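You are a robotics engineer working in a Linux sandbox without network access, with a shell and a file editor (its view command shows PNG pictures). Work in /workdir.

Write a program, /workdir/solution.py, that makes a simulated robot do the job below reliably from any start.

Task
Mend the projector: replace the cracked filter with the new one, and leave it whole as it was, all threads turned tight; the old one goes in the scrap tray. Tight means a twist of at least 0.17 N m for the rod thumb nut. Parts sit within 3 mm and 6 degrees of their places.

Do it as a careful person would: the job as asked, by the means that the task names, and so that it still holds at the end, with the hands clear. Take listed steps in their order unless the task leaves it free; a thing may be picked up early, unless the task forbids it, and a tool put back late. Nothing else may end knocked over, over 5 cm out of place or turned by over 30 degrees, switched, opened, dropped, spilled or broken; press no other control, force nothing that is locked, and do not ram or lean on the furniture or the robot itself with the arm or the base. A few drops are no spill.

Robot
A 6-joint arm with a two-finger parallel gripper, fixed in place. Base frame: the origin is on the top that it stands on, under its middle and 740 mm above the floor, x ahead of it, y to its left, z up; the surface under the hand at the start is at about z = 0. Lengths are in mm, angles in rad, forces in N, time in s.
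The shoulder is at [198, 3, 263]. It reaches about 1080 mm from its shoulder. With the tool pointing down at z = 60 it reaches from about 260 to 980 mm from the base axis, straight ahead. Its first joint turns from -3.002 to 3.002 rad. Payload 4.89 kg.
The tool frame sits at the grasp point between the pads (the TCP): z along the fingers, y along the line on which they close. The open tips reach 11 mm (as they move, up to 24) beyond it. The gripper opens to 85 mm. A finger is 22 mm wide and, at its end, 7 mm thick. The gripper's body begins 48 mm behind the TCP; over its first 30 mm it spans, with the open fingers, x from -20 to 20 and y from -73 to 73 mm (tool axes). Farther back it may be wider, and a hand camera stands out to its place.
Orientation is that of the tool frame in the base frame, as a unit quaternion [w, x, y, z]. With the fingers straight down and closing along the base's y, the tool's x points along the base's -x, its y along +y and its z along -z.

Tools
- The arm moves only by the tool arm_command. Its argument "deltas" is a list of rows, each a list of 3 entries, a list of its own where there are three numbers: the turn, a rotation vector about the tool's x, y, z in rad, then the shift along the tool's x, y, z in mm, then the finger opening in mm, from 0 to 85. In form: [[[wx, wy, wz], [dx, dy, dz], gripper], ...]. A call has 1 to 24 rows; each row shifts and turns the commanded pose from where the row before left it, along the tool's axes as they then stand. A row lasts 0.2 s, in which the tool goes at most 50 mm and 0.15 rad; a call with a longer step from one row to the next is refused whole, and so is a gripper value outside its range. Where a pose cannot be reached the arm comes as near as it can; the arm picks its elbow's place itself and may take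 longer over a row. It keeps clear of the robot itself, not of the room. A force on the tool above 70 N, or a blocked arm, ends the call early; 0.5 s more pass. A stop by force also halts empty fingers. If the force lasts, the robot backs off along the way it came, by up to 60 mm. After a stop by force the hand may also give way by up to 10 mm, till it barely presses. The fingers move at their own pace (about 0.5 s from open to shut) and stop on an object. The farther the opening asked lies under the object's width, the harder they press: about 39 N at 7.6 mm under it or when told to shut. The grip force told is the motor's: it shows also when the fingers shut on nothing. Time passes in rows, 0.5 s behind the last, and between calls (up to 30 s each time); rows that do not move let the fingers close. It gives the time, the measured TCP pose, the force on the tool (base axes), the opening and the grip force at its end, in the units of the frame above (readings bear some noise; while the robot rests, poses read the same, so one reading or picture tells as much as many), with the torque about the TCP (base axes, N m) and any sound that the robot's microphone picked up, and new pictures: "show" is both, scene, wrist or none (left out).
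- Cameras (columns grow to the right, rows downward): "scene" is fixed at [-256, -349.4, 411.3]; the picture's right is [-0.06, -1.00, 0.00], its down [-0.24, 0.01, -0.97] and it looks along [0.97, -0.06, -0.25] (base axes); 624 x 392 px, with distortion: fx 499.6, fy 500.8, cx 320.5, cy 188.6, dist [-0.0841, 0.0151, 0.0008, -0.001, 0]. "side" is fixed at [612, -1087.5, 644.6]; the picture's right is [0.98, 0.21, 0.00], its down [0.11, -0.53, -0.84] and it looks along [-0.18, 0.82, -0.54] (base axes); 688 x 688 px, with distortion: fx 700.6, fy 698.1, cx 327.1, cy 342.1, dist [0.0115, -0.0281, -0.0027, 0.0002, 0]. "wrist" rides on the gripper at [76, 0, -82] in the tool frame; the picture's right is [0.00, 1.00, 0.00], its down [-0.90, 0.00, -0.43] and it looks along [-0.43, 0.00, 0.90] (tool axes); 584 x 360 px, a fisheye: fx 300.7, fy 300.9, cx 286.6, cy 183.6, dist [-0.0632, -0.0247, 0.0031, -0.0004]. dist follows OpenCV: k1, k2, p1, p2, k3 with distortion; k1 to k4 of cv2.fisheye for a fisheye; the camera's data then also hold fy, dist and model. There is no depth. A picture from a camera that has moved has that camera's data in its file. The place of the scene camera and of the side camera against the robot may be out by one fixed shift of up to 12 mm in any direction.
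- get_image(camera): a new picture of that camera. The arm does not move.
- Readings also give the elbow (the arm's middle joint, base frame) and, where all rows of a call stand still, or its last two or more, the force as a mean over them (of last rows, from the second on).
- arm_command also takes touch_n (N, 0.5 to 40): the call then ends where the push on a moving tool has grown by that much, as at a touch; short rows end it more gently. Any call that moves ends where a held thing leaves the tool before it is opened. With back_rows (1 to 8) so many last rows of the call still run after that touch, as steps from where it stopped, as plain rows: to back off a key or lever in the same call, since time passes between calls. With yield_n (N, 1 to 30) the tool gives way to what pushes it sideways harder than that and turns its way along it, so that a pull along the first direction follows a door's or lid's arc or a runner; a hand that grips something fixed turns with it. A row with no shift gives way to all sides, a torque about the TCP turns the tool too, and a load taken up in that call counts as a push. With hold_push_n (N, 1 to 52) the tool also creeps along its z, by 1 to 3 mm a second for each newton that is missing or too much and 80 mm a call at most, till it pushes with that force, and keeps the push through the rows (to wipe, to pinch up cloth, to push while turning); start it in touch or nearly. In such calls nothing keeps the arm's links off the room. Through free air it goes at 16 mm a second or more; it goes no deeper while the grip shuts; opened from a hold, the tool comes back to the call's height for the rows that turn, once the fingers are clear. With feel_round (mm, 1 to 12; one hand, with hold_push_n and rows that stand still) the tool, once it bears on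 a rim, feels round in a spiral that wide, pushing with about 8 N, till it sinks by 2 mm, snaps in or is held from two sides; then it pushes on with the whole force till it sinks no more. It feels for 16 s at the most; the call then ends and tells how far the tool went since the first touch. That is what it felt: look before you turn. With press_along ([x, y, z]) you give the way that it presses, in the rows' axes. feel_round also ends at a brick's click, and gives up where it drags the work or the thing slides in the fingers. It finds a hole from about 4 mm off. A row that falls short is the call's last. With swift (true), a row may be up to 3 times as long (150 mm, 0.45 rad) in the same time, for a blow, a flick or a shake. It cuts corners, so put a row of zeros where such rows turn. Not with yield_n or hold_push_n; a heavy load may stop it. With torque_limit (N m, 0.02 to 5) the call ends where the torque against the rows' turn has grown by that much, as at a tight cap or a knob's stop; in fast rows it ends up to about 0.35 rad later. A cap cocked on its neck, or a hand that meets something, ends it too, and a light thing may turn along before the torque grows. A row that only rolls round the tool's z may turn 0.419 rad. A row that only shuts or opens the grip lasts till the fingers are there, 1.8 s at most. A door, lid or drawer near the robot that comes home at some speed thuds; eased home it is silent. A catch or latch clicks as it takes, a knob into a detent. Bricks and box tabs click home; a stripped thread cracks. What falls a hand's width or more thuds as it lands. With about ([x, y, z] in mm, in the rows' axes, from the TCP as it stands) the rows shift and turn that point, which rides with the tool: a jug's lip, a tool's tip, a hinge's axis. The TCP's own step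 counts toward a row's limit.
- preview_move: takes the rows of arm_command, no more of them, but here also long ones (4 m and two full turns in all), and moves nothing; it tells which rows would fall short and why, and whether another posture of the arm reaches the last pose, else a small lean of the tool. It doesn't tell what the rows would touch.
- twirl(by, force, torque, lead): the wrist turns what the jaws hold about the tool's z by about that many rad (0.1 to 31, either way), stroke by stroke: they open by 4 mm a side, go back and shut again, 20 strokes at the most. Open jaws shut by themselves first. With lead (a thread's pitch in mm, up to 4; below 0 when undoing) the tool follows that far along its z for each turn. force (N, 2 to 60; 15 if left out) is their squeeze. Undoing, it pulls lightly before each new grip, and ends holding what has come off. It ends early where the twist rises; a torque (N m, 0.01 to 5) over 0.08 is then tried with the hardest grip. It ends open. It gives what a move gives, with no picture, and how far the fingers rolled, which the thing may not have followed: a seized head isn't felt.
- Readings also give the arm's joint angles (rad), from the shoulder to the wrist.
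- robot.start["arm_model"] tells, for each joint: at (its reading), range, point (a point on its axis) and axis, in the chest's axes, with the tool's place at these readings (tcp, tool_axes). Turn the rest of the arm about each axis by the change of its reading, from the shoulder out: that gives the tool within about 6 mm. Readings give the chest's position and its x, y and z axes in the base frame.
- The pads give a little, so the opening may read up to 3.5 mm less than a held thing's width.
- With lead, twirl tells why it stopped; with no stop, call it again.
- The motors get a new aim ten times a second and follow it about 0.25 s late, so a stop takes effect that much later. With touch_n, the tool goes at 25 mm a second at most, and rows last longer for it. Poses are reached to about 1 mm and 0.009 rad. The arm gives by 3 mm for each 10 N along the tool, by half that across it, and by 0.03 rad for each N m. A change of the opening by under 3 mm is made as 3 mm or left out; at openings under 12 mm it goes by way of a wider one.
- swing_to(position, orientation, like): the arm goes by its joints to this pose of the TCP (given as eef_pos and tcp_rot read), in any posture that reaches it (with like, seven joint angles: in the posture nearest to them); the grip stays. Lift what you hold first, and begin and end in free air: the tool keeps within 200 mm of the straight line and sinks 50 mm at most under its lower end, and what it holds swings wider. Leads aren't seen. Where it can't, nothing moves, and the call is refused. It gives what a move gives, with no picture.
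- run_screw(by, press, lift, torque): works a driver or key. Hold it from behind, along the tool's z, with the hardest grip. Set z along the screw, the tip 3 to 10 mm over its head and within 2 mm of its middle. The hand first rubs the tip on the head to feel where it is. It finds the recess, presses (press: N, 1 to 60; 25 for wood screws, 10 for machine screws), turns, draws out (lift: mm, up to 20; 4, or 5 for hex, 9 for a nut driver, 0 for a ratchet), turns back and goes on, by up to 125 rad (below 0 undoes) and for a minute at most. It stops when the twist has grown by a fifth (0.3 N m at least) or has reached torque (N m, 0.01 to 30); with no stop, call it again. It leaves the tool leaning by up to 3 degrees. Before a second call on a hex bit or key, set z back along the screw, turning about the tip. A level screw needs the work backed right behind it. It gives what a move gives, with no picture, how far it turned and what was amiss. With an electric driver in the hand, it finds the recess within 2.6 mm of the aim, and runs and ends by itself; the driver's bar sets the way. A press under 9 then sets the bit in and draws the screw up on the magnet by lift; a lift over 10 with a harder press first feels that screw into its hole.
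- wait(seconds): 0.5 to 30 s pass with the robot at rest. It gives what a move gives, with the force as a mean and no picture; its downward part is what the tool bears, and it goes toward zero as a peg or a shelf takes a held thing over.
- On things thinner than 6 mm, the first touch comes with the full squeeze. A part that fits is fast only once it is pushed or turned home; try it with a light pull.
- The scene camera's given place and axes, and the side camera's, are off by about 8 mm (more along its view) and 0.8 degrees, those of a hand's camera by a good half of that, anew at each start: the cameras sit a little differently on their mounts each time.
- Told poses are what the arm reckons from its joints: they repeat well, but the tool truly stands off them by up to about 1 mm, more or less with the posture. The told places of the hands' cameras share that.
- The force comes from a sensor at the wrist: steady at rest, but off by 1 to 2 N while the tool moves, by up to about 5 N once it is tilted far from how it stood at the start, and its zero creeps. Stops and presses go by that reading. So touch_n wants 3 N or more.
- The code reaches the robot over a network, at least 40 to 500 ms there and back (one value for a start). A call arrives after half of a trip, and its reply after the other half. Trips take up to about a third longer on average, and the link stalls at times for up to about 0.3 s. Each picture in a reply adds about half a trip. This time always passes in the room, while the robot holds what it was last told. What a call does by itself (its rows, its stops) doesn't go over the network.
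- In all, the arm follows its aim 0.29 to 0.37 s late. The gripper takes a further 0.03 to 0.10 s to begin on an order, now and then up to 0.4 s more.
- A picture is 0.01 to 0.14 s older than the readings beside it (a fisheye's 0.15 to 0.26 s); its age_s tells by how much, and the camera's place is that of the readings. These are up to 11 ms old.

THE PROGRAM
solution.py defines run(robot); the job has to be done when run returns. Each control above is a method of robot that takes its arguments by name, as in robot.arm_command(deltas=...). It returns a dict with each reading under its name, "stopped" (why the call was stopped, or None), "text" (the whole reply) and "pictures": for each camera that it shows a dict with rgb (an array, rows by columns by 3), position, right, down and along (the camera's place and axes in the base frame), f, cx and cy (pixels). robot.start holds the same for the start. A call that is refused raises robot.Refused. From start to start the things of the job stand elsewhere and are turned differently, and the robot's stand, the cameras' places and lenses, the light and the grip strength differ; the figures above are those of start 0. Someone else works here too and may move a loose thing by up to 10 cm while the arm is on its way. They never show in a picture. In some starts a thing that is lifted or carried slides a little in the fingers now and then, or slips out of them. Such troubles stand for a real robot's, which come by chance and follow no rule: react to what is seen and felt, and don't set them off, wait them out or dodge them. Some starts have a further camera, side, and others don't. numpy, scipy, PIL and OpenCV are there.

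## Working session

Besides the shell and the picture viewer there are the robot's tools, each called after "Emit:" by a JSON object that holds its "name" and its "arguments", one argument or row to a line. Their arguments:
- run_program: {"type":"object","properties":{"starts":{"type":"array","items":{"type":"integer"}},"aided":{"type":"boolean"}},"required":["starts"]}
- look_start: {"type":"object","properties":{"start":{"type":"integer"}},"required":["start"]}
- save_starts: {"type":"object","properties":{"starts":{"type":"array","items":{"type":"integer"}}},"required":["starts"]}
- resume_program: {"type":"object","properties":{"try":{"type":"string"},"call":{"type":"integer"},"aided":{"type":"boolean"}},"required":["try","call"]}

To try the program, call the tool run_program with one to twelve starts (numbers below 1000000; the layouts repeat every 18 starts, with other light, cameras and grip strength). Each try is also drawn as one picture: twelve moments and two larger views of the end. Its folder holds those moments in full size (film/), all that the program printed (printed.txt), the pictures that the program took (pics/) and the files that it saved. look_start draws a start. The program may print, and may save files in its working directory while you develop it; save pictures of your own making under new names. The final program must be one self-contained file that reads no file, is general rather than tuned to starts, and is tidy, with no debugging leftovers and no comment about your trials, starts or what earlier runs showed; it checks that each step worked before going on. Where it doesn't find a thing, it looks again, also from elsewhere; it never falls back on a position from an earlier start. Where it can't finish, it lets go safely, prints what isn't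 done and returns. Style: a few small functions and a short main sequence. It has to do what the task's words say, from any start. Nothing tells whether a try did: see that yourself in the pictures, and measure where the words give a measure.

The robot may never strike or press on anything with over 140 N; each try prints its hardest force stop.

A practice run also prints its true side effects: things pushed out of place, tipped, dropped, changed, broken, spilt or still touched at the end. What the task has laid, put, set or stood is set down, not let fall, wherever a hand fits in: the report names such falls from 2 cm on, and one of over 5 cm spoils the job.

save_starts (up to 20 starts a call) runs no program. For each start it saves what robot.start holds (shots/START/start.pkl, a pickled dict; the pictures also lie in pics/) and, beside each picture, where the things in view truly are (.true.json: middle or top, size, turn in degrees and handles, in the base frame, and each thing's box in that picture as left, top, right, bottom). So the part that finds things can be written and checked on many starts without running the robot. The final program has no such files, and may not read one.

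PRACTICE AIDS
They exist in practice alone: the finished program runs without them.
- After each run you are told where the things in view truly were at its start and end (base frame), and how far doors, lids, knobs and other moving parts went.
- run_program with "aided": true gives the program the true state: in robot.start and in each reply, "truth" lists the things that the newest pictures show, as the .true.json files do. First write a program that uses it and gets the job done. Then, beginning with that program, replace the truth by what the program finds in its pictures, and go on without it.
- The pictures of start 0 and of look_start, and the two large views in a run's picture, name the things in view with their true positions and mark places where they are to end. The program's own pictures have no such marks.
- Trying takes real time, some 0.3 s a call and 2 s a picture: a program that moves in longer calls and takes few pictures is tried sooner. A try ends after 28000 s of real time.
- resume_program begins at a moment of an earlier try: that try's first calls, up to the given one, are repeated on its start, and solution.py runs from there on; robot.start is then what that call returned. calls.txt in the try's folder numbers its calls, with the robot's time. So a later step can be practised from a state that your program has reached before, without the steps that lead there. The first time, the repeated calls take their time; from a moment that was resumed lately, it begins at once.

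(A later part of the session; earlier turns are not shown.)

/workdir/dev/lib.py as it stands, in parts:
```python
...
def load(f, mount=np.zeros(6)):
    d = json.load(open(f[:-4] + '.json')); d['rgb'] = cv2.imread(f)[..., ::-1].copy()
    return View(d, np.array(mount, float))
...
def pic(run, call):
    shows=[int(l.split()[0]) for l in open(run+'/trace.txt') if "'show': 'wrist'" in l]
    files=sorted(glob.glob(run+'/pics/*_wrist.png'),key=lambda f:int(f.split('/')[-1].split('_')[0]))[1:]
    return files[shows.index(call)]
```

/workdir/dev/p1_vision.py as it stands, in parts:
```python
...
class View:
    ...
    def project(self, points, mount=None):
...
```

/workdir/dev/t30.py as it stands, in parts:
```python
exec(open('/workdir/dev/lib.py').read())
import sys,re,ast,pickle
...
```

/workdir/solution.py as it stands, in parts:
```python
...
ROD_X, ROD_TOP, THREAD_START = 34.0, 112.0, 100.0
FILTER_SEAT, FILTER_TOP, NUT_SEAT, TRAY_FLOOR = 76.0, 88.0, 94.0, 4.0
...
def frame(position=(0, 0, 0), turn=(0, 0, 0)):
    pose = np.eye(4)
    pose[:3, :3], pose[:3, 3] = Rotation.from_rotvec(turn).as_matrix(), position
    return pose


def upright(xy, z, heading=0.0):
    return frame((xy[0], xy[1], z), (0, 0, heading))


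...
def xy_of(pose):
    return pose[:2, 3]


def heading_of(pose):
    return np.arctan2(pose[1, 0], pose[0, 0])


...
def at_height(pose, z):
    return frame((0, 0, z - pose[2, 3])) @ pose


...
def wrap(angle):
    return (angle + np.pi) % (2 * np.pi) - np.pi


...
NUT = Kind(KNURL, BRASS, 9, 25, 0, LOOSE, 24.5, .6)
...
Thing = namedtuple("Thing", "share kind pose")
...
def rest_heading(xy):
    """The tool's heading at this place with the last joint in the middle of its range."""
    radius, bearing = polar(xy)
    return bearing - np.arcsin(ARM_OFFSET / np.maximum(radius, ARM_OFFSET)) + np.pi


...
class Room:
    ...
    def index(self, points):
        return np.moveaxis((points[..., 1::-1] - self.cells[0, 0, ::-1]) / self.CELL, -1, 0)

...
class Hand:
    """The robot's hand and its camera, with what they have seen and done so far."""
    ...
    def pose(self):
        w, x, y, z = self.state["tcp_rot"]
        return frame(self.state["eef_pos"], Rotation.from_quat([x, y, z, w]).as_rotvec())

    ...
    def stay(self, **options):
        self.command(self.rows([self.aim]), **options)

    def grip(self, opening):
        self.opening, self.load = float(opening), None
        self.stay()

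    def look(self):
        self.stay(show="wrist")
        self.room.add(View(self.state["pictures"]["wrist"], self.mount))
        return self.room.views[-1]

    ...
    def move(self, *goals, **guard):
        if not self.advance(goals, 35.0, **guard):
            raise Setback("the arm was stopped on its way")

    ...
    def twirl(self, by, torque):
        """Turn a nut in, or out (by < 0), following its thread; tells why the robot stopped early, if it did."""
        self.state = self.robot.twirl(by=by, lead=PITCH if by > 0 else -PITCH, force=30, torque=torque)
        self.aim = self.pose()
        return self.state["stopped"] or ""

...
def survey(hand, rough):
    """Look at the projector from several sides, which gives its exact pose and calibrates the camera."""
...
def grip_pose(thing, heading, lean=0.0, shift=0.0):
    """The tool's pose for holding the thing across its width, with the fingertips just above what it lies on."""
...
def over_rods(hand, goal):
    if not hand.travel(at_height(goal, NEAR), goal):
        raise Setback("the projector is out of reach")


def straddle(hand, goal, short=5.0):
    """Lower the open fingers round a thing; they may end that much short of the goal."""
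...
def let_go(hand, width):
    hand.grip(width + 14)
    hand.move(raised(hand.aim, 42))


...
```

```bash
cd /workdir; export OMP_NUM_THREADS=1; cat > dev/t31.py <<'E'
exec(open('/workdir/dev/lib.py').read())
P={136:(158,-385),137:(208,-285),138:(258,-585),139:(634,9),140:(384,-90),141:(349,-125),142:(455,-161),143:(633,109),144:(525,-302),145:(419,-54),146:(634,9),147:(285,258),148:(455,-161),149:(258,-285),150:(524,-300),151:(634,208),152:(490,-125),153:(258,-285)}
ims=[]
for s in range(136,160):
    run=glob.glob(f'runs/03[78]_start{s}')[0]
    f=sorted(glob.glob(run+'/pics/*_wrist.png'),key=lambda f:int(f.split('/')[-1].split('_')[0]))[-2]
    v=load(f); c=v.project(np.array([[*P.get(s,P.get(s-18)),90.]]))[0].astype(int)
    im=cv2.copyMakeBorder(cv2.imread(f),100,100,100,100,0)[c[1]+25:c[1]+175,c[0]:c[0]+200]
    im=cv2.resize(im,(266,200),interpolation=cv2.INTER_CUBIC); cv2.putText(im,str(s),(3,16),0,.55,(0,0,255),2); ims.append(im)
cv2.imwrite('dev/ends.png',np.vstack([np.hstack(ims[i:i+6]) for i in range(0,24,6)]))
E
python3 dev/t31.py; for f in dev/e*.py; do echo "== $f"; head -c 500 $f | grep -v '^$' | head -6; done; tail -3 runs/038_start148/calls.txt
```

```text
== dev/e1.py
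def _exp(robot):
    hand = Hand(robot)
    hand.opening = 35.0
    r = robot.preview_move(deltas=[[[0, 0, 0], [0, 0, -100], 35], [[0, 0, 1.0], [-200, 0, 0], 35]])
    log({k: v for k, v in r.items() if k != "pictures"})
    r = robot.preview_move(deltas=[[[0, 0, 0], [0, 0, -100], 35], [[0, 0, 0], [100, -120, 0], 35], [[0, 0, 0], [0, 0, 100], 35]])
== dev/e10.py
def _run(robot):
    hand = Hand(robot)
    hand.opening = 38.5
    def say(tag):
        s = hand.state
        print(tag, s["eef_pos"], s["wrist_force"], s["moment"], s["grip_width"], s["finger_force"], s["stopped"],
== dev/e2.py
def _t(s, name="nut"):
    return [(t["centre"], t["yaw"], t.get("tilt")) for t in s.get("truth", []) if name in t["name"]]
def _exp(robot):
    hand = Hand(robot)
    hand.opening = 15.5
    hand.mount = np.array([-3.67, -1.16, 5.26, .00278, .0053, -.00055])
== dev/e3.py
def _t(s, near):
    ts = [t for t in s.get("truth", []) if "nut" in t["name"]]
    t = min(ts, key=lambda t: np.linalg.norm(np.array(t["centre"][:2]) - near), default={"centre": [*near, 0]})
    log("truth", t)
    return t
def _exp(robot):
== dev/e4.py
# ---- dev: induced drops
import random as _random
_RATE = {True: .7, False: .3}
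_rng = _random.Random()
_D = {"left": None, "load": None}
_command = Hand.command
== dev/e5.py
def run(robot):
    hand = Hand(robot)
    def ok(xy, z, turn, lean):
        r, b = polar(xy)
        g = downward(xy, z, b + np.pi + turn)
        # lean about the tangent: wrist away from the arm's axis for lean > 0
== dev/e6.py
def find_projector(hand):
    hand.mount = np.array([-0.08, 0.74, -5.15, -0.00372, 0.01316, -0.0146])
    pose = np.array([[-0.9999998629221641, 0.0005235987516737929, 0.0, 633.45], [-0.0005235987516737929, -0.9999998629221641, -0.0, 108.19], [-0.0, 0.0, 0.9999999999999999, 0.0], [0.0, 0.0, 0.0, 1.0]])
    hand.move(at_height(hand.aim, 230))
    for view, _ in zip(search(hand, [xy_of(pose)]), range(2)):
        pass
== dev/e7.py
_D = {}
_look = Hand.look
def _lk(self):
    v = _look(self)
    _D["truth"] = [(t["name"][:9], t.get("centre"), t["yaw"], t.get("tilt")) for t in self.state.get("truth", []) if "filter" in t["name"] or "nut" in t["name"]]
    return v
== dev/e8.py
def _run(robot):
    hand = Hand(robot)
    hand.opening = 0.0
    goal = frame((165.1, -442.8, 64.5), Rotation.from_quat([0.864, 0.171, 0.463, -0.096]).as_rotvec())
    way = [at_height(p, 65) for p in [hand.aim] + path(hand.aim, [goal], 25.0)]
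    hand.trail = way
== dev/e9.py
def run(robot):
    hand = Hand(_Spy(robot))
    projector = until_done(hand, find_projector).pose
    rng = np.random.default_rng(1)
    for x in (-ROD_X, ROD_X):
        seat = projector @ frame((x, 0, NUT_SEAT))
515 1913.4 s arm_command
516 1914.2 s preview_move
517 1917.8 s arm_command
```

View /workdir/runs/038_start148/film.png

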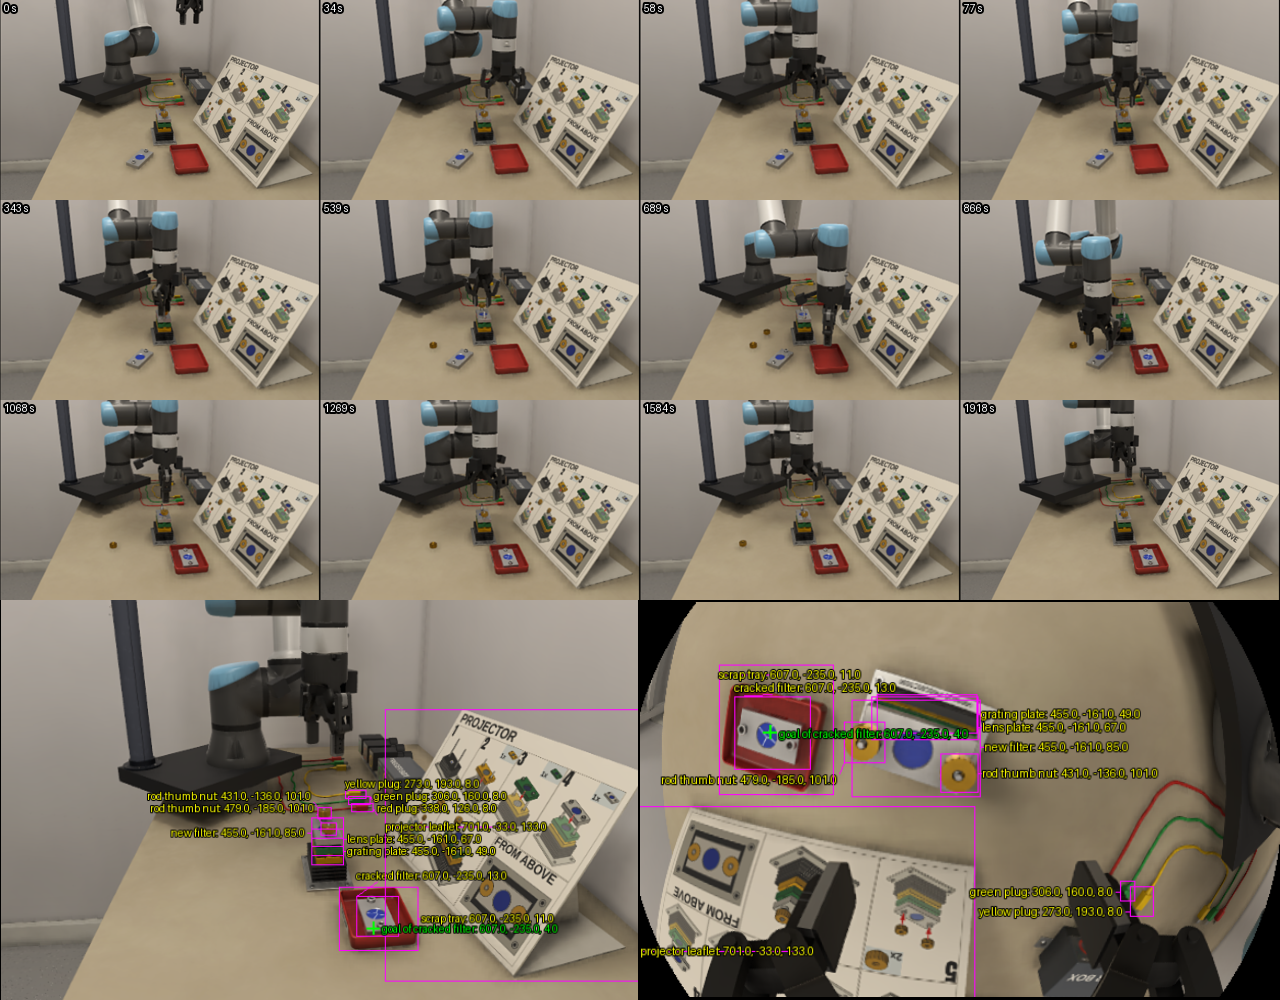

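View /workdir/dev/ends.png

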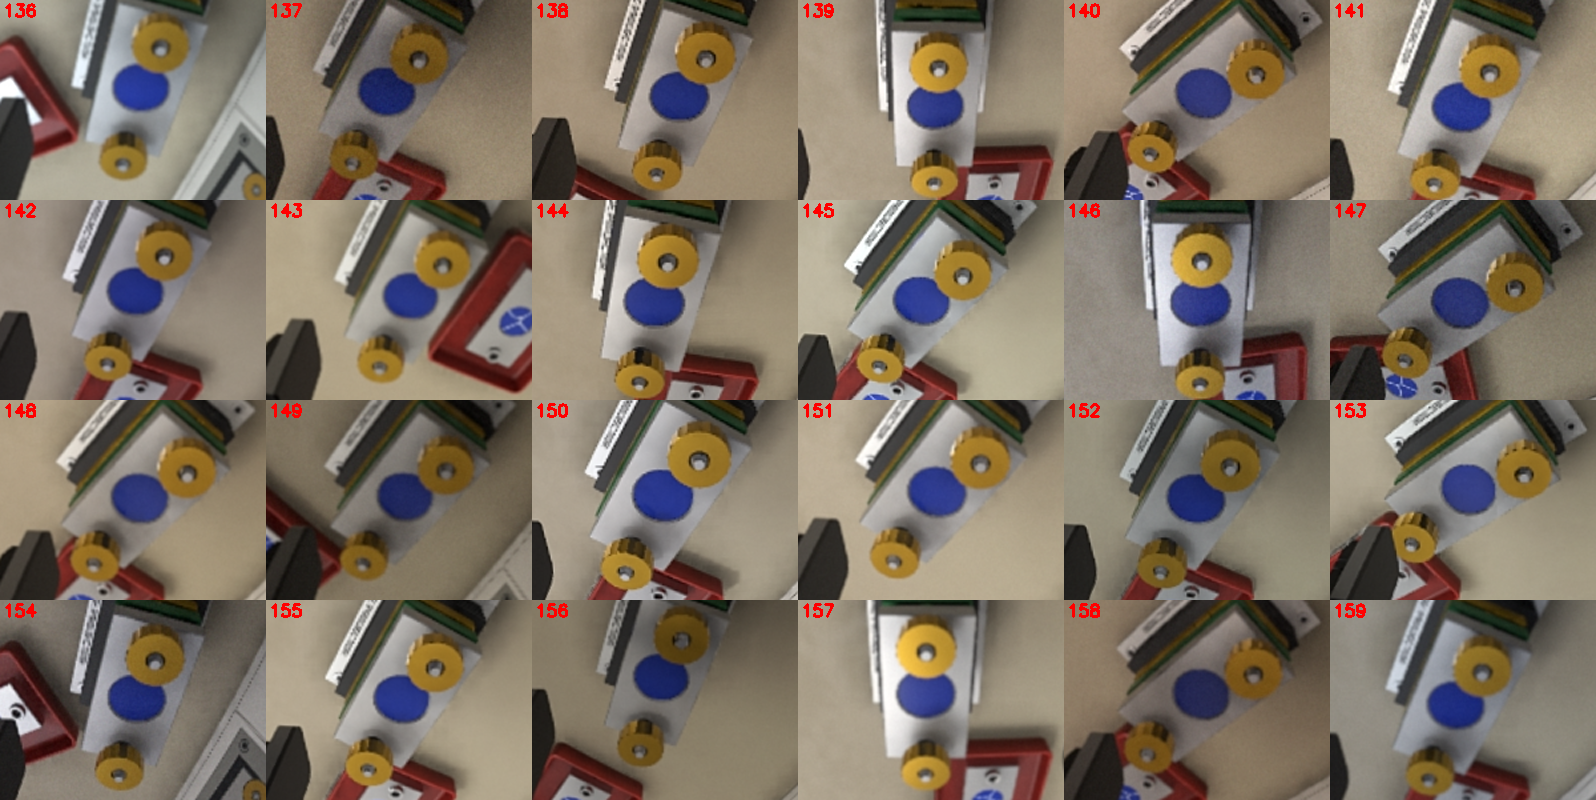

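```bash
cd /workdir; cat dev/e9.py; echo ----; cat dev/e10.py; ls -d runs/02[5-9]* runs/03[0-6]* | tr '\n' ' '; for s in 148 140 153; do tail -1 runs/03[78]_start$s/calls.txt; done
```

```text
def run(robot):
    hand = Hand(_Spy(robot))
    projector = until_done(hand, find_projector).pose
    rng = np.random.default_rng(1)
    for x in (-ROD_X, ROD_X):
        seat = projector @ frame((x, 0, NUT_SEAT))
        def yaw():
            hand.stay(show="wrist")
            return [t["yaw"] for t in hand.state["truth"] if "nut" in t["name"] and np.linalg.norm(t["centre"][:2] - xy_of(seat)) < 5][0]
        goal = grip_pose(Thing(1, NUT, seat), rest_heading(xy_of(seat)))
        hand.grip(38)
        over_rods(hand, goal)
        straddle(hand, goal)
        zero = yaw()
        def tw(by, torque):
            r = hand.robot.twirl(by=by, lead=np.sign(by), force=30, torque=torque)
            hand.state = r; hand.aim = hand.pose(); hand.opening = 38.0
            return r
        for k in range(5):
            tw(-rng.uniform(2.5, 5), 1.0)
            out = []
            for _ in range(2):
                r = tw(31, .3)
                out.append(((zero - yaw() + 180) % 360 - 180, (r["stopped"] or "None")[-14:], round(r["fingers rolled"], 1)))
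            print(out)
            hand.move(goal)
        hand.grip(0)
        print("force", hand.state["finger_force"])
        let_go(hand, 24.5)
----


def _run(robot):
    hand = Hand(robot)
    hand.opening = 38.5

    def say(tag):
        s = hand.state
        print(tag, s["eef_pos"], s["wrist_force"], s["moment"], s["grip_width"], s["finger_force"], s["stopped"],
              [(t.get("centre"), t["yaw"], t.get("tilt")) for t in s.get("truth", []) if "nut" in t["name"]])
    hand.stay(show="wrist"); say("start")
    hand.grip(15.5); say("grip")
    hand.stay(show="wrist"); say("grip")
    for i in range(8):
        hand.advance([raised(hand.aim, 2)], 1.0, touch_n=15); hand.stay(); say("up")
        if hand.state["wrist_force"][2] < -15:
            break
    hand.stay(show="wrist"); say("end")
runs/025_start113 runs/026_start113 runs/026_start117 runs/026_start121 runs/026_start122 runs/026_start123 runs/026_start124 runs/026_start126 runs/026_start127 runs/026_start128 runs/026_start129 runs/026_start131 runs/026_start135 runs/027_start122 runs/027_start126 runs/028_start126 runs/029_start200 runs/029_start201 runs/029_start202 runs/029_start203 runs/029_start204 runs/029_start206 runs/029_start207 runs/029_start208 runs/029_start209 runs/029_start210 runs/029_start212 runs/029_start213 runs/030_start126 runs/031_start208 runs/032_start207 runs/033_start207 runs/034_start218 runs/034_start220 runs/034_start221 runs/034_start222 runs/034_start223 runs/034_start225 runs/034_start226 runs/034_start227 runs/034_start228 runs/034_start230 runs/034_start231 runs/034_start233 runs/035_start222 runs/036_start233 517 1917.8 s arm_command
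415 1702.3 s arm_command
389 1737.4 s arm_command
```

```bash
cd /workdir; cat > dev/e11.py <<'E'


def run(robot):
    hand = Hand(robot)
    hand.move(at_height(hand.aim, 230))
    hand.look()
    true = [t for t in hand.state["truth"] if "nut" in t["name"]]
    rough = upright(np.mean([t["centre"][:2] for t in true], 0), 0, np.arctan2(*np.subtract(true[0]["centre"], true[1]["centre"])[1::-1]))
    projector = survey(hand, rough).pose
    for x in (-ROD_X, ROD_X):
        seat = projector @ frame((x, 0, NUT_SEAT))

        def yaw():
            hand.stay(show="wrist")
            return [t["yaw"] for t in hand.state["truth"] if "nut" in t["name"] and np.linalg.norm(t["centre"][:2] - xy_of(seat)) < 5][0]

        def twist():
            return robot.wait(seconds=1.0)["moment"][2]
        goal = grip_pose(Thing(1, NUT, seat), rest_heading(xy_of(seat)))
        hand.grip(38)
        over_rods(hand, goal)
        straddle(hand, goal)
        zero, y0 = twist(), yaw()
        hand.grip(0)
        out = [(round(twist() - zero, 3), yaw() - y0)]
        for k in range(14):
            hand.state = robot.arm_command(deltas=[[[0, 0, .012], [0, 0, 0], 0]] + [[[0, 0, 0], [0, 0, 0], 0]] * 2)
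            hand.aim = hand.pose()
            out.append((round(twist() - zero, 3), round(yaw() - y0, 1)))
            if abs(out[-1][0]) > .38:
                break
        print("tightening (N m, degrees the nut moved):", out)
        let_go(hand, 24.5)
E
cat dev/final_036.py dev/e11.py > solution.py; python3 -m py_compile solution.py
```

```text
(no output)
```

Emit:
{"name": "resume_program", "arguments": {
  "try": "runs/038_start148",
  "call": 517,
  "aided": true
}}

```text
start 148: the program ran to its end; ended at 2137 s after 137 calls; force stops 0; side effects: none; picture: runs/039_start148/film.png
truly, at the start (base frame, mm): grating plate middle [455.0, -161.0, 49.0], turned -45.0 degrees; lens plate middle [455.0, -161.0, 67.0], turned -45.0 degrees; new filter middle [490.0, -319.0, 9.0], turned -81.0 degrees; rod thumb nut middle [431.0, -136.0, 101.0], turned -45.0 degrees; rod thumb nut middle [479.0, -185.0, 101.0], turned -45.0 degrees; cracked filter middle [455.0, -161.0, 85.0], turned -45.0 degrees; scrap tray top [607.0, -235.0, 4.0], turned -45.0 degrees; red plug middle [338.0, 126.0, 8.0], turned -45.0 degrees; projector leaflet middle [701.0, -33.0, 133.0], turned -35.0 degrees; green plug middle [306.0, 160.0, 8.0], turned -45.0 degrees; yellow plug middle [273.0, 193.0, 8.0], turned -45.0 degrees
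truly, at the end (base frame, mm): grating plate middle [455.0, -161.0, 49.0], turned -45.0 degrees; lens plate middle [455.0, -161.0, 67.0], turned -45.0 degrees; new filter middle [455.0, -161.0, 85.0], turned 135.0 degrees; rod thumb nut middle [479.0, -185.0, 101.0], turned -65.0 degrees; rod thumb nut middle [431.0, -136.0, 101.0], turned 165.0 degrees; cracked filter middle [607.0, -235.0, 13.0], turned -45.0 degrees; scrap tray top [607.0, -235.0, 4.0], turned -45.0 degrees; scrap tray middle [607.0, -235.0, 11.0], turned -45.0 degrees; projector leaflet middle [701.0, -33.0, 133.0], turned -35.0 degrees; red plug middle [338.0, 126.0, 8.0], turned -45.0 degrees; green plug middle [306.0, 160.0, 8.0], turned -45.0 degrees; yellow plug middle [273.0, 193.0, 8.0], turned -45.0 degrees
tightening (N m, degrees the nut moved): [(0.06, 0.0), (0.09, 0.0), (-0.05, 0.0), (0.06, 0.0), (-0.07, 0.0), (0.07, 0.0), (-0.07, -1.0), (-0.06, -1.0), (-0.01, -1.0), (-0.05, -1.0), (-0.01, -1.0), (-0.05, -1.0), (0.0, -1.0), (0.05, -1.0), (-0.08, -1.0)]
tightening (N m, degrees the nut moved): [(-0.1, 0.0), (0.03, 0.0), (-0.09, 0.0), (0.04, 0.0), (-0.09, 0.0), (-0.19, 0.0), (-0.07, 1.0), (0.05, 1.0), (0.05, 1.0), (0.11, 0.0), (0.12, 0.0), (0.02, 0.0), (0.14, 0.0), (0.09, 0.0), (0.15, 0.0)]
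```

```bash
cd /workdir; python3 - <<'E'
s=open('dev/e11.py').read()
s=s.replace("range(14)","range(16)").replace("[0, 0, .012]","[0, 0, .04]").replace("round(yaw() - y0, 1)))","round(yaw() - y0, 1), round(float(np.degrees(wrap(heading_of(hand.pose()) - heading_of(goal)))), 1), hand.state['grip_width']))").replace("> .38","> .45")
open('dev/e11.py','w').write(s)
E
cat dev/final_036.py dev/e11.py > solution.py; python3 -m py_compile solution.py
```

```text
(no output)
```

Emit:
{"name": "resume_program", "arguments": {
  "try": "runs/038_start148",
  "call": 517,
  "aided": true
}}

```text
start 148: the program ran to its end; ended at 2152 s after 149 calls; force stops 0; side effects: none; picture: runs/040_start148/film.png
truly, at the start (base frame, mm): grating plate middle [455.0, -161.0, 49.0], turned -45.0 degrees; lens plate middle [455.0, -161.0, 67.0], turned -45.0 degrees; new filter middle [490.0, -319.0, 9.0], turned -81.0 degrees; rod thumb nut middle [431.0, -136.0, 101.0], turned -45.0 degrees; rod thumb nut middle [479.0, -185.0, 101.0], turned -45.0 degrees; cracked filter middle [455.0, -161.0, 85.0], turned -45.0 degrees; scrap tray top [607.0, -235.0, 4.0], turned -45.0 degrees; red plug middle [338.0, 126.0, 8.0], turned -45.0 degrees; projector leaflet middle [701.0, -33.0, 133.0], turned -35.0 degrees; green plug middle [306.0, 160.0, 8.0], turned -45.0 degrees; yellow plug middle [273.0, 193.0, 8.0], turned -45.0 degrees
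truly, at the end (base frame, mm): grating plate middle [455.0, -161.0, 49.0], turned -45.0 degrees; lens plate middle [455.0, -161.0, 67.0], turned -45.0 degrees; new filter middle [455.0, -161.0, 85.0], turned 135.0 degrees; rod thumb nut middle [479.0, -185.0, 101.0], turned -68.0 degrees; rod thumb nut middle [431.0, -136.0, 101.0], turned 163.0 degrees; cracked filter middle [607.0, -235.0, 13.0], turned -45.0 degrees; scrap tray top [607.0, -235.0, 4.0], turned -45.0 degrees; scrap tray middle [607.0, -235.0, 11.0], turned -45.0 degrees; projector leaflet middle [701.0, -33.0, 133.0], turned -35.0 degrees; red plug middle [338.0, 126.0, 8.0], turned -45.0 degrees; green plug middle [306.0, 160.0, 8.0], turned -45.0 degrees; yellow plug middle [273.0, 193.0, 8.0], turned -45.0 degrees
tightening (N m, degrees the nut moved): [(0.05, 0.0), (0.05, 0.0, -2.3, 24.9), (-0.11, 0.0, -4.7, 24.9), (0.05, 0.0, -6.8, 24.9), (0.06, -1.0, -9.2, 24.9), (0.03, -1.0, -11.4, 24.4), (0.01, -1.0, -13.6, 24.4), (0.14, -2.0, -15.9, 24.9), (0.11, -3.0, -18.3, 24.9), (0.16, -3.0, -20.2, 24.9), (0.03, -4.0, -22.8, 24.9), (0.01, -4.0, -25.3, 24.9), (0.1, -4.0, -27.3, 24.9), (-0.04, -4.0, -29.9, 24.9), (-0.06, -4.0, -32.2, 24.9), (-0.04, -4.0, -34.3, 24.9), (0.0, -4.0, -36.8, 24.4)]
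tightening (N m, degrees the nut moved): [(0.01, 0.0), (0.05, 0.0, -2.1, 24.9), (-0.03, 0.0, -4.6, 24.9), (0.11, 0.0, -6.7, 24.4), (0.14, 0.0, -8.8, 24.4), (0.2, 0.0, -11.3, 24.4), (0.17, -1.0, -13.6, 24.9), (0.03, -1.0, -15.9, 24.9), (0.02, -2.0, -18.1, 24.9), (-0.02, -2.0, -20.3, 24.9), (0.09, -2.0, -22.7, 24.9), (0.0, -2.0, -25.3, 24.9), (-0.04, -2.0, -27.5, 24.9), (0.0, -2.0, -29.7, 24.9), (-0.08, -2.0, -31.9, 24.4), (0.0, -2.0, -34.2, 24.4), (0.12, -2.0, -36.4, 24.9)]
```

```bash
cd /workdir; cp dev/final_036.py solution.py; cat dev/e3.py; for r in runs/020_start22 runs/020_start31 runs/021_start22 runs/021_start31; do echo == $r; cat $r/printed.txt | cut -c1-260 | head -30; done; grep twirl runs/034_start218/trace.txt | tail -5 | cut -c1-600
```

```text
def _t(s, near):
    ts = [t for t in s.get("truth", []) if "nut" in t["name"]]
    t = min(ts, key=lambda t: np.linalg.norm(np.array(t["centre"][:2]) - near), default={"centre": [*near, 0]})
    log("truth", t)
    return t


def _exp(robot):
    hand = Hand(robot)
    hand.opening = 15.5
    hand.mount = np.array([-3.67, -1.16, 5.26, .00278, .0053, -.00055])
    hand.rise(NEAR + 10)
    spot = np.array([170.0, -580.0])
    rest = rest_heading(spot)
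    hand.move(downward(spot, NEAR + 10, rest))
    hand.look()
    goal = grip_pose(upright(spot, 0), NUT_WIDTH, rest)
    hand.move(raised(goal, 15))
    hand.feel(raised(goal, -5))
    hand.grip(38)
    for state, h in (("up", 9.3), ("side", 12.25), ("down", 5.8), ("side", 12.25), ("up", 9.3)):
        hand.rise(90)
        hand.move(downward(spot, 170, rest))
        hand.look()
        t = _t(hand.state, spot)
        xy = np.array(t["centre"][:2])
        for turn, z, back in ((0, 70, 0), (1.3, 70, 0), (-1.3, 70, 0), (2.6, 70, 0), (0, 70, 45), (0.7, 120, -30)):
            hand.move(downward(xy, z, rest + turn) @ frame((-back, 0, 0)))
            hand.look()
        g = min(3.5, (h - 6.15) / .906)
        hold = frame((0, 0, g - 24.4))
        take = downward(xy, h, rest) @ frame(turn=(0, -.44, 0)) @ hold
        hand.move(raised(take, 45))
        log(state, "take", hand.feel(take, 6), hand.state["joint angles"])
        hand.grip(15.5)
        log(hand.state["grip_width"])
        hand.rise(70)
        hand.look()
        put = downward(spot, 9, rest) @ frame(turn=(0, 1.05, 0)) @ hold
        hand.move(raised(put, 50))
        log("put", hand.feel(raised(put, -3), 4) - 3, hand.state["joint angles"], hand.state["elbow"])
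        robot.get_image(camera="side") if "side" in robot.start["pictures"] else robot.get_image(camera="scene")
        hand.grip(38)
    hand.rise(90)
    hand.move(downward(spot, 170, rest))
    hand.look()
    t = _t(hand.state, spot)


def run(robot):
    _exp(_Spy(robot))
== runs/020_start22
before [-0.15, -0.05, 0.0] [39.0]
open [-0.09, 0.05, 0.02] [39.0]
gripped [0.06, -0.06, 0.0] [39.0]
1 0 [-0.11, 0.15, 0.21] 139.4 [39.0] None
1 1 [-0.04, 0.07, 0.24] 138.67 [38.0] None
1 2 [-0.21, 0.14, 0.26] 138.16 [38.0] None
1 3 [0.03, 0.01, 0.21] 137.55 [38.0] None
1 4 [0.1, -0.18, 0.14] 136.93 [38.0] None
1 5 [0.02, -0.07, 0.2] 136.42 [37.0] None
1 6 [-0.24, 0.2, 0.23] 135.95 [37.0] None
1 7 [-0.19, 0.23, 0.3] 135.23 [37.0] None
1 8 [-0.18, 0.12, 0.26] 134.82 [37.0] None
1 9 [-0.09, 0.05, 0.37] 134.1 [36.0] None
1 10 [-0.22, 0.03, 0.24] 133.59 [36.0] None
1 11 [0.02, -0.14, 0.22] 132.97 [36.0] None
1 12 [0.11, -0.06, 0.12] 132.61 [35.0] None
1 13 [-0.17, 0.17, 0.3] 131.84 [35.0] None
1 14 [0.08, -0.12, 0.13] 131.33 [35.0] None
1 15 [-0.02, -0.08, 0.29] 130.82 [34.0] None
after [34.0]
before [-0.13, 0.06, 0.01] [-139.0]
open [-0.06, 0.04, 0.01] [-139.0]
gripped [-0.25, 0.18, 0.09] [-139.0]
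-1 0 [0.06, -0.15, 0.05] 140.59 [-139.0] None
-1 1 [-0.16, 0.12, -0.11] 141.1 [-139.0] None
-1 2 [-0.24, 0.07, 0.03] 141.72 [-138.0] None
-1 3 [-0.27, 0.15, 0.04] 142.3 [-138.0] None
-1 4 [-0.11, 0.1, -0.12] 142.91 [-138.0] None
-1 5 [-0.17, 0.17, -0.11] 143.38 [-138.0] None
-1 6 [-0.28, 0.03, 0.03] 144.0 [-138.0] None
== runs/020_start31
take off nut: the nut does not come off
take off nut: the nut does not come off
before [0.14, 0.04, 0.02] [0.0]
open [0.22, 0.02, 0.05] [0.0]
gripped [0.22, 0.12, 0.0] [0.0]
1 0 [0.41, 0.03, 0.07] 167.83 [0.0] None
1 1 [0.43, -0.01, 0.08] 167.26 [0.0] None
1 2 [0.42, -0.06, 0.12] 166.9 [0.0] None
1 3 [0.44, 0.01, 0.1] 166.33 [0.0] None
1 4 [0.4, 0.03, 0.15] 165.86 [-1.0] None
1 5 [0.01, 0.05, 0.22] 165.29 [-1.0] None
1 6 [0.35, -0.07, 0.23] 164.37 [-1.0] None
1 7 [-0.03, 0.08, 0.2] 163.9 [-1.0] None
1 8 [0.14, 0.12, 0.22] 163.56 [-1.0] None
1 9 [0.45, -0.04, 0.14] 162.98 [-2.0] None
1 10 [0.42, -0.04, 0.19] 162.17 [-2.0] None
1 11 [0.38, -0.09, 0.17] 161.7 [-2.0] None
1 12 [0.38, -0.06, 0.19] 161.36 [-2.0] None
1 13 [0.04, 0.1, 0.29] 160.55 [-3.0] None
1 14 [0.0, 0.06, 0.2] 159.96 [-3.0] None
1 15 [0.25, 0.07, 0.09] 159.38 [-3.0] None
after [-3.0]
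before [0.06, 0.04, 0.04] [33.0]
open [0.18, -0.03, 0.04] [33.0]
gripped [0.09, -0.11, 0.12] [33.0]
-1 0 [0.24, -0.01, -0.16] 167.03 [34.0] None
-1 1 [0.26, -0.14, -0.1] 167.37 [34.0] None
-1 2 [-0.02, -0.08, -0.05] 168.07 [34.0] None
-1 3 [0.32, -0.14, -0.09] 168.64 [34.0] None
-1 4 [0.35, -0.08, -0.07] 169.09 [35.0] None
== runs/021_start22
open (0.017, 0.005) [(-45.0, 101.0)]
-1 0 -0.06 (-0.005, 0.005) 142.8 [(-42.0, 101.0)] None {}
-1 1 -0.05 (0.0, 0.007) 146.4 [(-38.0, 101.0)] None {}
-1 2 -0.04 (0.0, 0.007) 149.7 [(-35.0, 101.0)] None {}
-1 3 -0.03 (-0.003, 0.004) 153.2 [(-31.0, 101.0)] None {}
-1 4 -0.03 (0.003, 0.008) 156.3 [(-28.0, 101.0)] None {}
-1 5 -0.02 (0.005, 0.005) 159.9 [(-25.0, 102.0)] None {}
-1 6 -0.03 (-0.003, 0.004) 163.4 [(-21.0, 102.0)] None {}
-1 7 -0.01 (0.013, 0.004) 166.8 [(-18.0, 102.0)] None {}
-1 8 0.0 (0.018, 0.008) 170.2 [(-14.0, 102.0)] None {}
-1 9 0.0 (0.02, 0.0) 173.8 [(-11.0, 102.0)] None {}
-1 10 0.0 (0.01, 0.007) 177.1 [(-8.0, 102.0)] None {}
-1 11 0.0 (0.015, 0.009) -179.2 [(-4.0, 102.0)] None {}
-1 12 0.0 (0.0, 0.007) -176.0 [(-1.0, 102.0)] None {}
-1 13 -0.01 (-0.007, 0.004) -172.4 [(3.0, 102.0)] None {}
released (0.02, 0.0) [(3.0, 102.0)]
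twirl 0.2 [(89.0, 102.0)] -> [(-61.0, 101.0)] the twist at the wrist rose to the torque asked for 2.74 {}
twirl 0.3 [(25.0, 102.0)] -> [(-79.0, 101.0)] the twist at the wrist rose to the torque asked for 1.885 {}
twirl 0.3 [(3.0, 102.0)] -> [(-83.0, 101.0)] the twist at the wrist rose to the torque asked for 7.871 {}
twirl 0.4 [(-28.0, 101.0)] -> [(-74.0, 101.0)] the twist at the wrist rose to the torque asked for 4.904 {}
twirl 0.4 [(8.0, 102.0)] -> [(-83.0, 101.0)] it turns too hard, or the strokes slip, at about 0.38 N m 7.295 {}
twirl 0.5 [(-32.0, 101.0)] -> [(-82.0, 101.0)] None 7.994 {}
twirl 0.5 [(3.0, 102.0)] -> [(-90.0, 101.0)] None 7.994 {}
open (0.012, 0.004) [(-45.0, 101.0)]
1 0 0.09 (0.048, 0.004) 136.8 [(-48.0, 101.0)] None {}
1 1 0.1 (0.055, 0.011) 133.3 [(-52.0, 101.0)] None {}
1 2 0.13 (0.045, 0.005) 129.9 [(-55.0, 101.0)] None {}
1 3 0.16 (0.075, 0.015) 126.7 [(-59.0, 101.0)] None {}
1 4 0.19 (0.045, 0.021) 123.0 [(-62.0, 101.0)] None {}
1 5 0.19 (0.083, 0.011) 119.5 [(-66.0, 101.0)] None {}
== runs/021_start31
open (0.007, 0.005) [(0.0, 102.0)]
-1 0 -0.08 (-0.033, 0.004) 171.5 [(3.0, 102.0)] None {}
-1 1 -0.09 (-0.023, 0.004) 174.8 [(7.0, 102.0)] None {}
-1 2 -0.05 (-0.017, 0.008) 178.2 [(10.0, 102.0)] None {}
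-1 3 -0.05 (-0.023, 0.004) -178.2 [(14.0, 102.0)] None {}
-1 4 -0.06 (-0.02, 0.0) -174.7 [(17.0, 102.0)] None {}
-1 5 -0.04 (-0.007, 0.008) -171.4 [(21.0, 102.0)] None {}
-1 6 -0.03 (-0.017, 0.004) -168.1 [(24.0, 102.0)] None {}
-1 7 -0.04 (-0.007, 0.008) -164.3 [(28.0, 102.0)] None {}
-1 8 -0.03 (-0.02, 0.01) -161.2 [(31.0, 102.0)] None {}
-1 9 -0.03 (-0.018, 0.004) -157.6 [(35.0, 102.0)] None {}
-1 10 -0.02 (-0.015, 0.011) -154.0 [(38.0, 102.0)] None {}
-1 11 -0.02 (-0.005, 0.009) -150.6 [(42.0, 102.0)] None {}
-1 12 -0.02 (-0.013, 0.008) -147.4 [(45.0, 102.0)] None {}
-1 13 -0.02 (0.003, 0.008) -143.7 [(49.0, 102.0)] None {}
released (-0.01, 0.006) [(49.0, 102.0)]
twirl 0.2 [(134.0, 102.0)] -> [(-26.0, 101.0)] the twist at the wrist rose to the torque asked for 2.74 {}
twirl 0.3 [(59.0, 102.0)] -> [(-33.0, 101.0)] the twist at the wrist rose to the torque asked for 1.85 {}
twirl 0.3 [(43.0, 102.0)] -> [(-37.0, 101.0)] the twist at the wrist rose to the torque asked for 6.999 {}
twirl 0.4 [(23.0, 102.0)] -> [(-37.0, 101.0)] it turns too hard, or the strokes slip, at about 0.32 N m 7.138 {}
twirl 0.4 [(-10.0, 101.0)] -> [(-33.0, 101.0)] it turns too hard, or the strokes slip, at about 0.37 N m 1.745 {}
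twirl 0.5 [(37.0, 102.0)] -> [(-34.0, 101.0)] it turns too hard, or the strokes slip, at about 0.35 N m 4.102 {}
twirl 0.5 [(34.0, 102.0)] -> [(-37.0, 101.0)] None 7.994 {}
open (0.022, 0.007) [(0.0, 102.0)]
1 0 0.11 (0.06, 0.007) 163.4 [(-3.0, 102.0)] None {}
1 1 0.14 (0.062, 0.004) 159.8 [(-7.0, 101.0)] None {}
1 2 0.15 (0.07, 0.007) 156.5 [(-10.0, 101.0)] None {}
1 3 0.1 (0.07, 0.044) 152.9 [(-13.0, 101.0)] None {}
1 4 0.14 (0.068, 0.043) 149.3 [(-17.0, 101.0)] None {}
1 5 0.21 (0.055, 0.042) 146.2 [(-20.0, 101.0)] None {}
463 twirl {'by': 3, 'lead': 1.0, 'force': 30, 'torque': 0.3} {'stopped': 'the twist at the wrist rose to the torque asked for', 'clock': 1842.4, 'eef_pos': [668.6, 8.0, 117.9], 'tcp_rot': [0.002, 0.068, 0.998, -0.001], 'wrist_force': [1.2, -0.8, -0.9], 'mean force': [1.05, -0.83, -0.98], 'moment': [0.14, 0.22, 0.0], 'grip_width': 37.1, 'finger_force': 0.1, 'fingers rolled': 0.279, 'strokes': 2}
541 twirl {'by': 31, 'lead': 1.0, 'force': 30, 'torque': 0.3} {'stopped': None, 'clock': 2070.9, 'eef_pos': [601.2, 7.9, 124.0], 'tcp_rot': [-0.004, 0.99, 0.142, 0.0], 'wrist_force': [1.1, -0.4, -0.9], 'mean force': [0.8, -0.35, -0.76], 'moment': [0.08, 0.2, 0.01], 'grip_width': 37.4, 'finger_force': 0.1, 'fingers rolled': 18.326, 'strokes': 7}
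542 twirl {'by': 31, 'lead': 1.0, 'force': 30, 'torque': 0.3} {'stopped': None, 'clock': 2134.6, 'eef_pos': [600.6, 7.7, 122.2], 'tcp_rot': [-0.004, 0.989, 0.146, 0.007], 'wrist_force': [0.9, -0.4, 0.0], 'mean force': [1.09, -0.29, -0.31], 'moment': [0.08, 0.19, 0.02], 'grip_width': 37.4, 'finger_force': 0.1, 'fingers rolled': 15.708, 'strokes': 6}
543 twirl {'by': 31, 'lead': 1.0, 'force': 30, 'torque': 0.3} {'stopped': 'the twist at the wrist rose to the torque asked for', 'clock': 2170.9, 'eef_pos': [600.6, 7.9, 121.1], 'tcp_rot': [0.004, -0.036, 0.999, 0.003], 'wrist_force': [0.2, -0.9, -0.8], 'mean force': [0.29, -0.68, -0.5], 'moment': [0.14, 0.08, 0.01], 'grip_width': 37.4, 'finger_force': 0.1, 'fingers rolled': 3.944, 'strokes': 4}
544 twirl {'by': 3, 'lead': 1.0, 'force': 30, 'torque': 0.3} {'stopped': 'the twist at the wrist rose to the torque asked for', 'clock': 2183.9, 'eef_pos': [600.6, 8.1, 121.0], 'tcp_rot': [0.004, 0.122, 0.993, 0.001], 'wrist_force': [0.6, -0.7, -0.9], 'mean force': [0.7, -0.67, -0.92], 'moment': [0.11, 0.15, 0.01], 'grip_width': 36.4, 'finger_force': 0.1, 'fingers rolled': 0.14, 'strokes': 2}
```

```bash
cd /workdir; for r in runs/002_start0 runs/003_start0; do echo == $r; ls $r; cut -c1-330 $r/printed.txt | head -20; [ -f $r/log.txt ] && cut -c1-330 $r/log.txt | head -70; done
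```

```text
== runs/002_start0
calls.txt
film
film.png
log.pkl
pics
printed.txt
solution.py
[{'name': 'grating plate', 'centre': [524.0, -300.0, 49.0], 'size': [84.0, 44.0, 18.0], 'yaw': -45.0, 'tilt': 0, 'foot_top_z': [40.0, 58.0]}, {'name': 'lens plate', 'centre': [524.0, -300.0, 67.0], 'size': [84.0, 44.0, 18.0], 'yaw': -45.0, 'tilt': 0, 'foot_top_z': [58.0, 76.0]}, {'name': 'new filter', 'centre': [532.0, -509.0, 9
above {'stopped': None, 'clock': 2.5, 'eef_pos': [526.0, -300.7, 330.1], 'tcp_rot': [0.001, 0.383, 0.924, -0.002], 'wrist_force': [-0.2, 0.2, -0.2], 'moment': [-0.02, -0.03, -0.01], 'grip_width': 85.2, 'finger_force': 0.0, 'joint angles': [-0.815, 0.147, 0.0, 1.714, 1.862, 1.574, -0.03], "joints allow a turn about the tool's z o
clock: 2.5
eef_pos: [526.0, -300.7, 330.1]
tcp_rot: [0.001, 0.383, 0.924, -0.002]
wrist_force: [-0.2, 0.2, -0.2]
moment: [-0.02, -0.03, -0.01]
grip_width: 85.2
finger_force: 0.0
joint angles: [-0.815, 0.147, 0.0, 1.714, 1.862, 1.574, -0.03]
elbow: [108.1, -40.0, 683.8]
joints allow a turn about the tool's z of: [2.967, -2.967]
chest position: [0.1, -0.1, 263.2]
chest axes: [[1.0, 0.0001, 0.0], [-0.0001, 1.0, 0.0], [0.0, 0.0, 1.0]]
dict_keys(['stopped', 'text', 'taken', 'truth', 'pictures']) taken
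200 {'stopped': None, 'clock': 5.0, 'eef_pos': [522.2, -298.8, 199.9], 'tcp_rot': [-0.001, 0.383, 0.924, 0.0], 'wrist_force': [0.2, 0.6, 0.7], 'moment': [-0.11, 0.02, 0.02], 'grip_width': 85.2, 'finger_force': 0.0, 'joint angles': [-0.82, 0.278, 0.0, 1.918, 2.194, 1.571, -0.035], "joints allow a turn about the tool's z of": [2.9
200 again {'stopped': None, 'clock': 6.2, 'eef_pos': [523.9, -299.8, 199.9], 'tcp_rot': [-0.002, 0.383, 0.924, 0.001], 'wrist_force': [-0.3, 0.5, 0.0], 'moment': [-0.09, -0.03, 0.0], 'grip_width': 85.2, 'finger_force': 0.0, 'joint angles': [-0.819, 0.283, 0.0, 1.913, 2.192, 1.571, -0.033], "joints allow a turn about the tool's z
140 {'stopped': None, 'clock': 7.3, 'eef_pos': [524.0, -300.0, 140.5], 'tcp_rot': [0.003, 0.383, 0.924, 0.002], 'wrist_force': [-0.5, 0.2, 0.1], 'moment': [-0.02, -0.07, 0.01], 'grip_width': 85.2, 'finger_force': 0.0, 'joint angles': [-0.822, 0.377, 0.0, 1.976, 2.356, 1.566, -0.037], "joints allow a turn about the tool's z of": 
140 {'stopped': None, 'clock': 10.7, 'eef_pos': [524.1, -299.9, 140.1], 'tcp_rot': [-0.001, -0.384, 0.923, 0.0], 'wrist_force': [-0.1, -0.3, -0.7], 'moment': [0.04, -0.02, 0.0], 'grip_width': 85.2, 'finger_force': 0.0, 'joint angles': [-0.819, 0.38, 0.0, 1.97, 2.347, 1.573, -1.607], "joints allow a turn about the tool's z of": [
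140 {'stopped': None, 'clock': 11.8, 'eef_pos': [551.9, -271.8, 140.0], 'tcp_rot': [-0.002, -0.384, 0.923, 0.0], 'wrist_force': [-0.7, 0.4, -0.1], 'moment': [-0.07, -0.12, 0.01], 'grip_width': 85.2, 'finger_force': 0.1, 'joint angles': [-0.744, 0.398, 0.0, 1.941, 2.337, 1.574, -1.531], "joints allow a turn about the tool's z of"
== runs/003_start0
calls.txt
film
film.png
log.pkl
pics
printed.txt
solution.py
touch 85 {'stopped': "stopped in row 14: the force on the tool changed by as much as was asked; the commanded pose now lies on the row's line, as far along as the tool got", 'clock': 8.9, 'eef_pos': [389.6, -377.8, 11.4], 'tcp_rot': [-0.001, 0.383, 0.924, 0.0], 'wrist_force': [-0.2, 0.9, 1.0], 'moment': [-0.12, -0.03, 0.01], 'gr
['clock: 8.9', 'eef_pos: [389.6, -377.8, 11.4]']
  wait {'stopped': None, 'clock': 10.1, 'eef_pos': [389.6, -377.9, 11.4], 'tcp_rot': [-0.001, 0.383, 0.924, 0.0], 'wrist_force': [-0.3, 0.9, 1.0], 'mean force': [-0.12, 0.95, 1.1], 'moment': [-0.13, -0.04, 0.01], 'grip_width': 85.2, 'finger_force': 0.2, 'joint angles': [-1.124, 0.588, 0.0, 2.166, 2.752, 1.571, -0.339]}
touch 60 {'stopped': "stopped in row 9: the force on the tool changed by as much as was asked; the commanded pose now lies on the row's line, as far along as the tool got", 'clock': 15.4, 'eef_pos': [389.9, -377.8, 19.3], 'tcp_rot': [0.0, 0.383, 0.924, 0.0], 'wrist_force': [-0.7, 0.0, 1.2], 'moment': [-0.04, -0.11, 0.01], 'grip_
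['clock: 15.4', 'eef_pos: [389.9, -377.8, 19.3]']
  wait {'stopped': None, 'clock': 16.6, 'eef_pos': [389.9, -377.8, 19.3], 'tcp_rot': [0.0, 0.383, 0.924, 0.0], 'wrist_force': [-0.9, 0.0, 1.0], 'mean force': [-0.65, -0.05, 0.93], 'moment': [-0.03, -0.11, 0.01], 'grip_width': 60.5, 'finger_force': 0.2, 'joint angles': [-1.124, 0.567, 0.0, 2.168, 2.735, 1.571, -0.339]}
touch 44 {'stopped': "stopped in row 7: the force on the tool changed by as much as was asked; the commanded pose now lies on the row's line, as far along as the tool got", 'clock': 20.6, 'eef_pos': [389.5, -377.8, 22.3], 'tcp_rot': [0.0, 0.383, 0.924, 0.0], 'wrist_force': [0.0, 0.2, 0.9], 'moment': [-0.04, -0.01, 0.03], 'grip_w
['clock: 20.6', 'eef_pos: [389.5, -377.8, 22.3]']
  wait {'stopped': None, 'clock': 21.7, 'eef_pos': [389.5, -377.9, 22.3], 'tcp_rot': [0.0, 0.383, 0.924, 0.0], 'wrist_force': [0.0, 0.1, 0.8], 'mean force': [-0.15, 0.18, 0.84], 'moment': [-0.02, 0.01, 0.01], 'grip_width': 44.4, 'finger_force': 0.0, 'joint angles': [-1.124, 0.559, 0.0, 2.169, 2.728, 1.571, -0.339]}
touch 24 {'stopped': "stopped in row 6: the force on the tool changed by as much as was asked; the commanded pose now lies on the row's line, as far along as the tool got", 'clock': 26.5, 'eef_pos': [389.8, -377.2, 24.4], 'tcp_rot': [0.0, 0.383, 0.924, 0.0], 'wrist_force': [-0.6, 0.2, 0.6], 'moment': [-0.02, -0.08, 0.02], 'grip_
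['clock: 26.5', 'eef_pos: [389.8, -377.2, 24.4]']
  wait {'stopped': None, 'clock': 27.6, 'eef_pos': [389.8, -377.2, 24.4], 'tcp_rot': [0.0, 0.383, 0.924, 0.0], 'wrist_force': [-0.5, 0.3, 0.3], 'mean force': [-0.6, 0.39, 0.43], 'moment': [-0.03, -0.07, 0.02], 'grip_width': 24.5, 'finger_force': 0.0, 'joint angles': [-1.122, 0.553, 0.0, 2.169, 2.723, 1.571, -0.337]}
touch 0 {'stopped': "stopped in row 6: the force on the tool changed by as much as was asked; the commanded pose now lies on the row's line, as far along as the tool got", 'clock': 32.0, 'eef_pos': [389.9, -378.1, 24.4], 'tcp_rot': [0.0, 0.383, 0.924, 0.0], 'wrist_force': [0.3, 0.3, 0.9], 'moment': [-0.06, 0.06, 0.01], 'grip_wid
['clock: 32.0', 'eef_pos: [389.9, -378.1, 24.4]']
  wait {'stopped': None, 'clock': 33.2, 'eef_pos': [389.9, -378.1, 24.4], 'tcp_rot': [0.0, 0.383, 0.924, 0.0], 'wrist_force': [0.6, 0.3, 0.5], 'mean force': [0.16, 0.39, 0.43], 'moment': [-0.06, 0.1, 0.0], 'grip_width': 0.0, 'finger_force': 28.8, 'joint angles': [-1.124, 0.555, 0.0, 2.168, 2.723, 1.571, -0.337]}
at nut {'stopped': None, 'clock': 39.6, 'eef_pos': [499.8, -276.2, 119.4], 'tcp_rot': [0.0, 0.383, 0.924, 0.0], 'wrist_force': [-0.2, 0.3, 0.4], 'moment': [-0.06, -0.02, 0.0], 'grip_width': 40.1, 'finger_force': 0.1, 'joint angles': [-0.82, 0.36, 0.0, 2.082, 2.442, 1.571, -0.035], "joints allow a turn about the tool's z of": [2.
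grip {'stopped': None, 'clock': 40.9, 'eef_pos': [499.7, -276.6, 119.5], 'tcp_rot': [-0.001, 0.383, 0.924, 0.001], 'wrist_force': [-1.4, -2.4, 2.2], 'moment': [-0.01, 0.01, -0.01], 'grip_width': 24.7, 'finger_force': 34.3, 'joint angles': [-0.822, 0.36, 0.0, 2.08, 2.436, 1.569, -0.037], "joints allow a turn about the tool's z of
  wait {'stopped': None, 'clock': 42.0, 'eef_pos': [499.7, -276.6, 119.5], 'tcp_rot': [-0.001, 0.383, 0.924, 0.001], 'wrist_force': [-1.4, -2.6, 2.2], 'mean force': [-1.29, -2.68, 2.3], 'moment': [-0.01, -0.04, -0.03], 'grip_width': 24.7, 'finger_force': 34.1, 'joint angles': [-0.822, 0.36, 0.0, 2.08, 2.438, 1.569, -0.037]}
clock: 110.2
eef_pos: [499.9, -275.6, 122.2]
```

```bash
cd /workdir; python3 - <<'E'
s=open('dev/e11.py').read()
a=s.index("        zero, y0 = twist(), yaw()")
s=s[:a]+'''        zero, y0 = twist(), yaw()
        hand.state = robot.twirl(by=-1.0, lead=-1, force=60, torque=.8)
        hand.aim = hand.pose()
        hand.grip(0)
        out = []
        for k in range(24):
            hand.state = robot.arm_command(deltas=[[[0, 0, .03], [0, 0, 0], 0]] * 2, show="wrist")
            hand.aim = hand.pose()
            y = [t["yaw"] for t in hand.state["truth"] if "nut" in t["name"] and np.linalg.norm(t["centre"][:2] - xy_of(seat)) < 5][0]
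            out.append((round((y - y0 + 180) % 360 - 180), round(hand.state["moment"][2] - zero, 2)))
        print("(degrees short of where the program left it, N m):", out)
        let_go(hand, 24.5)
'''
open('dev/e11.py','w').write(s)
E
cat dev/final_036.py dev/e11.py > solution.py; python3 -m py_compile solution.py
```

```text
(no output)
```

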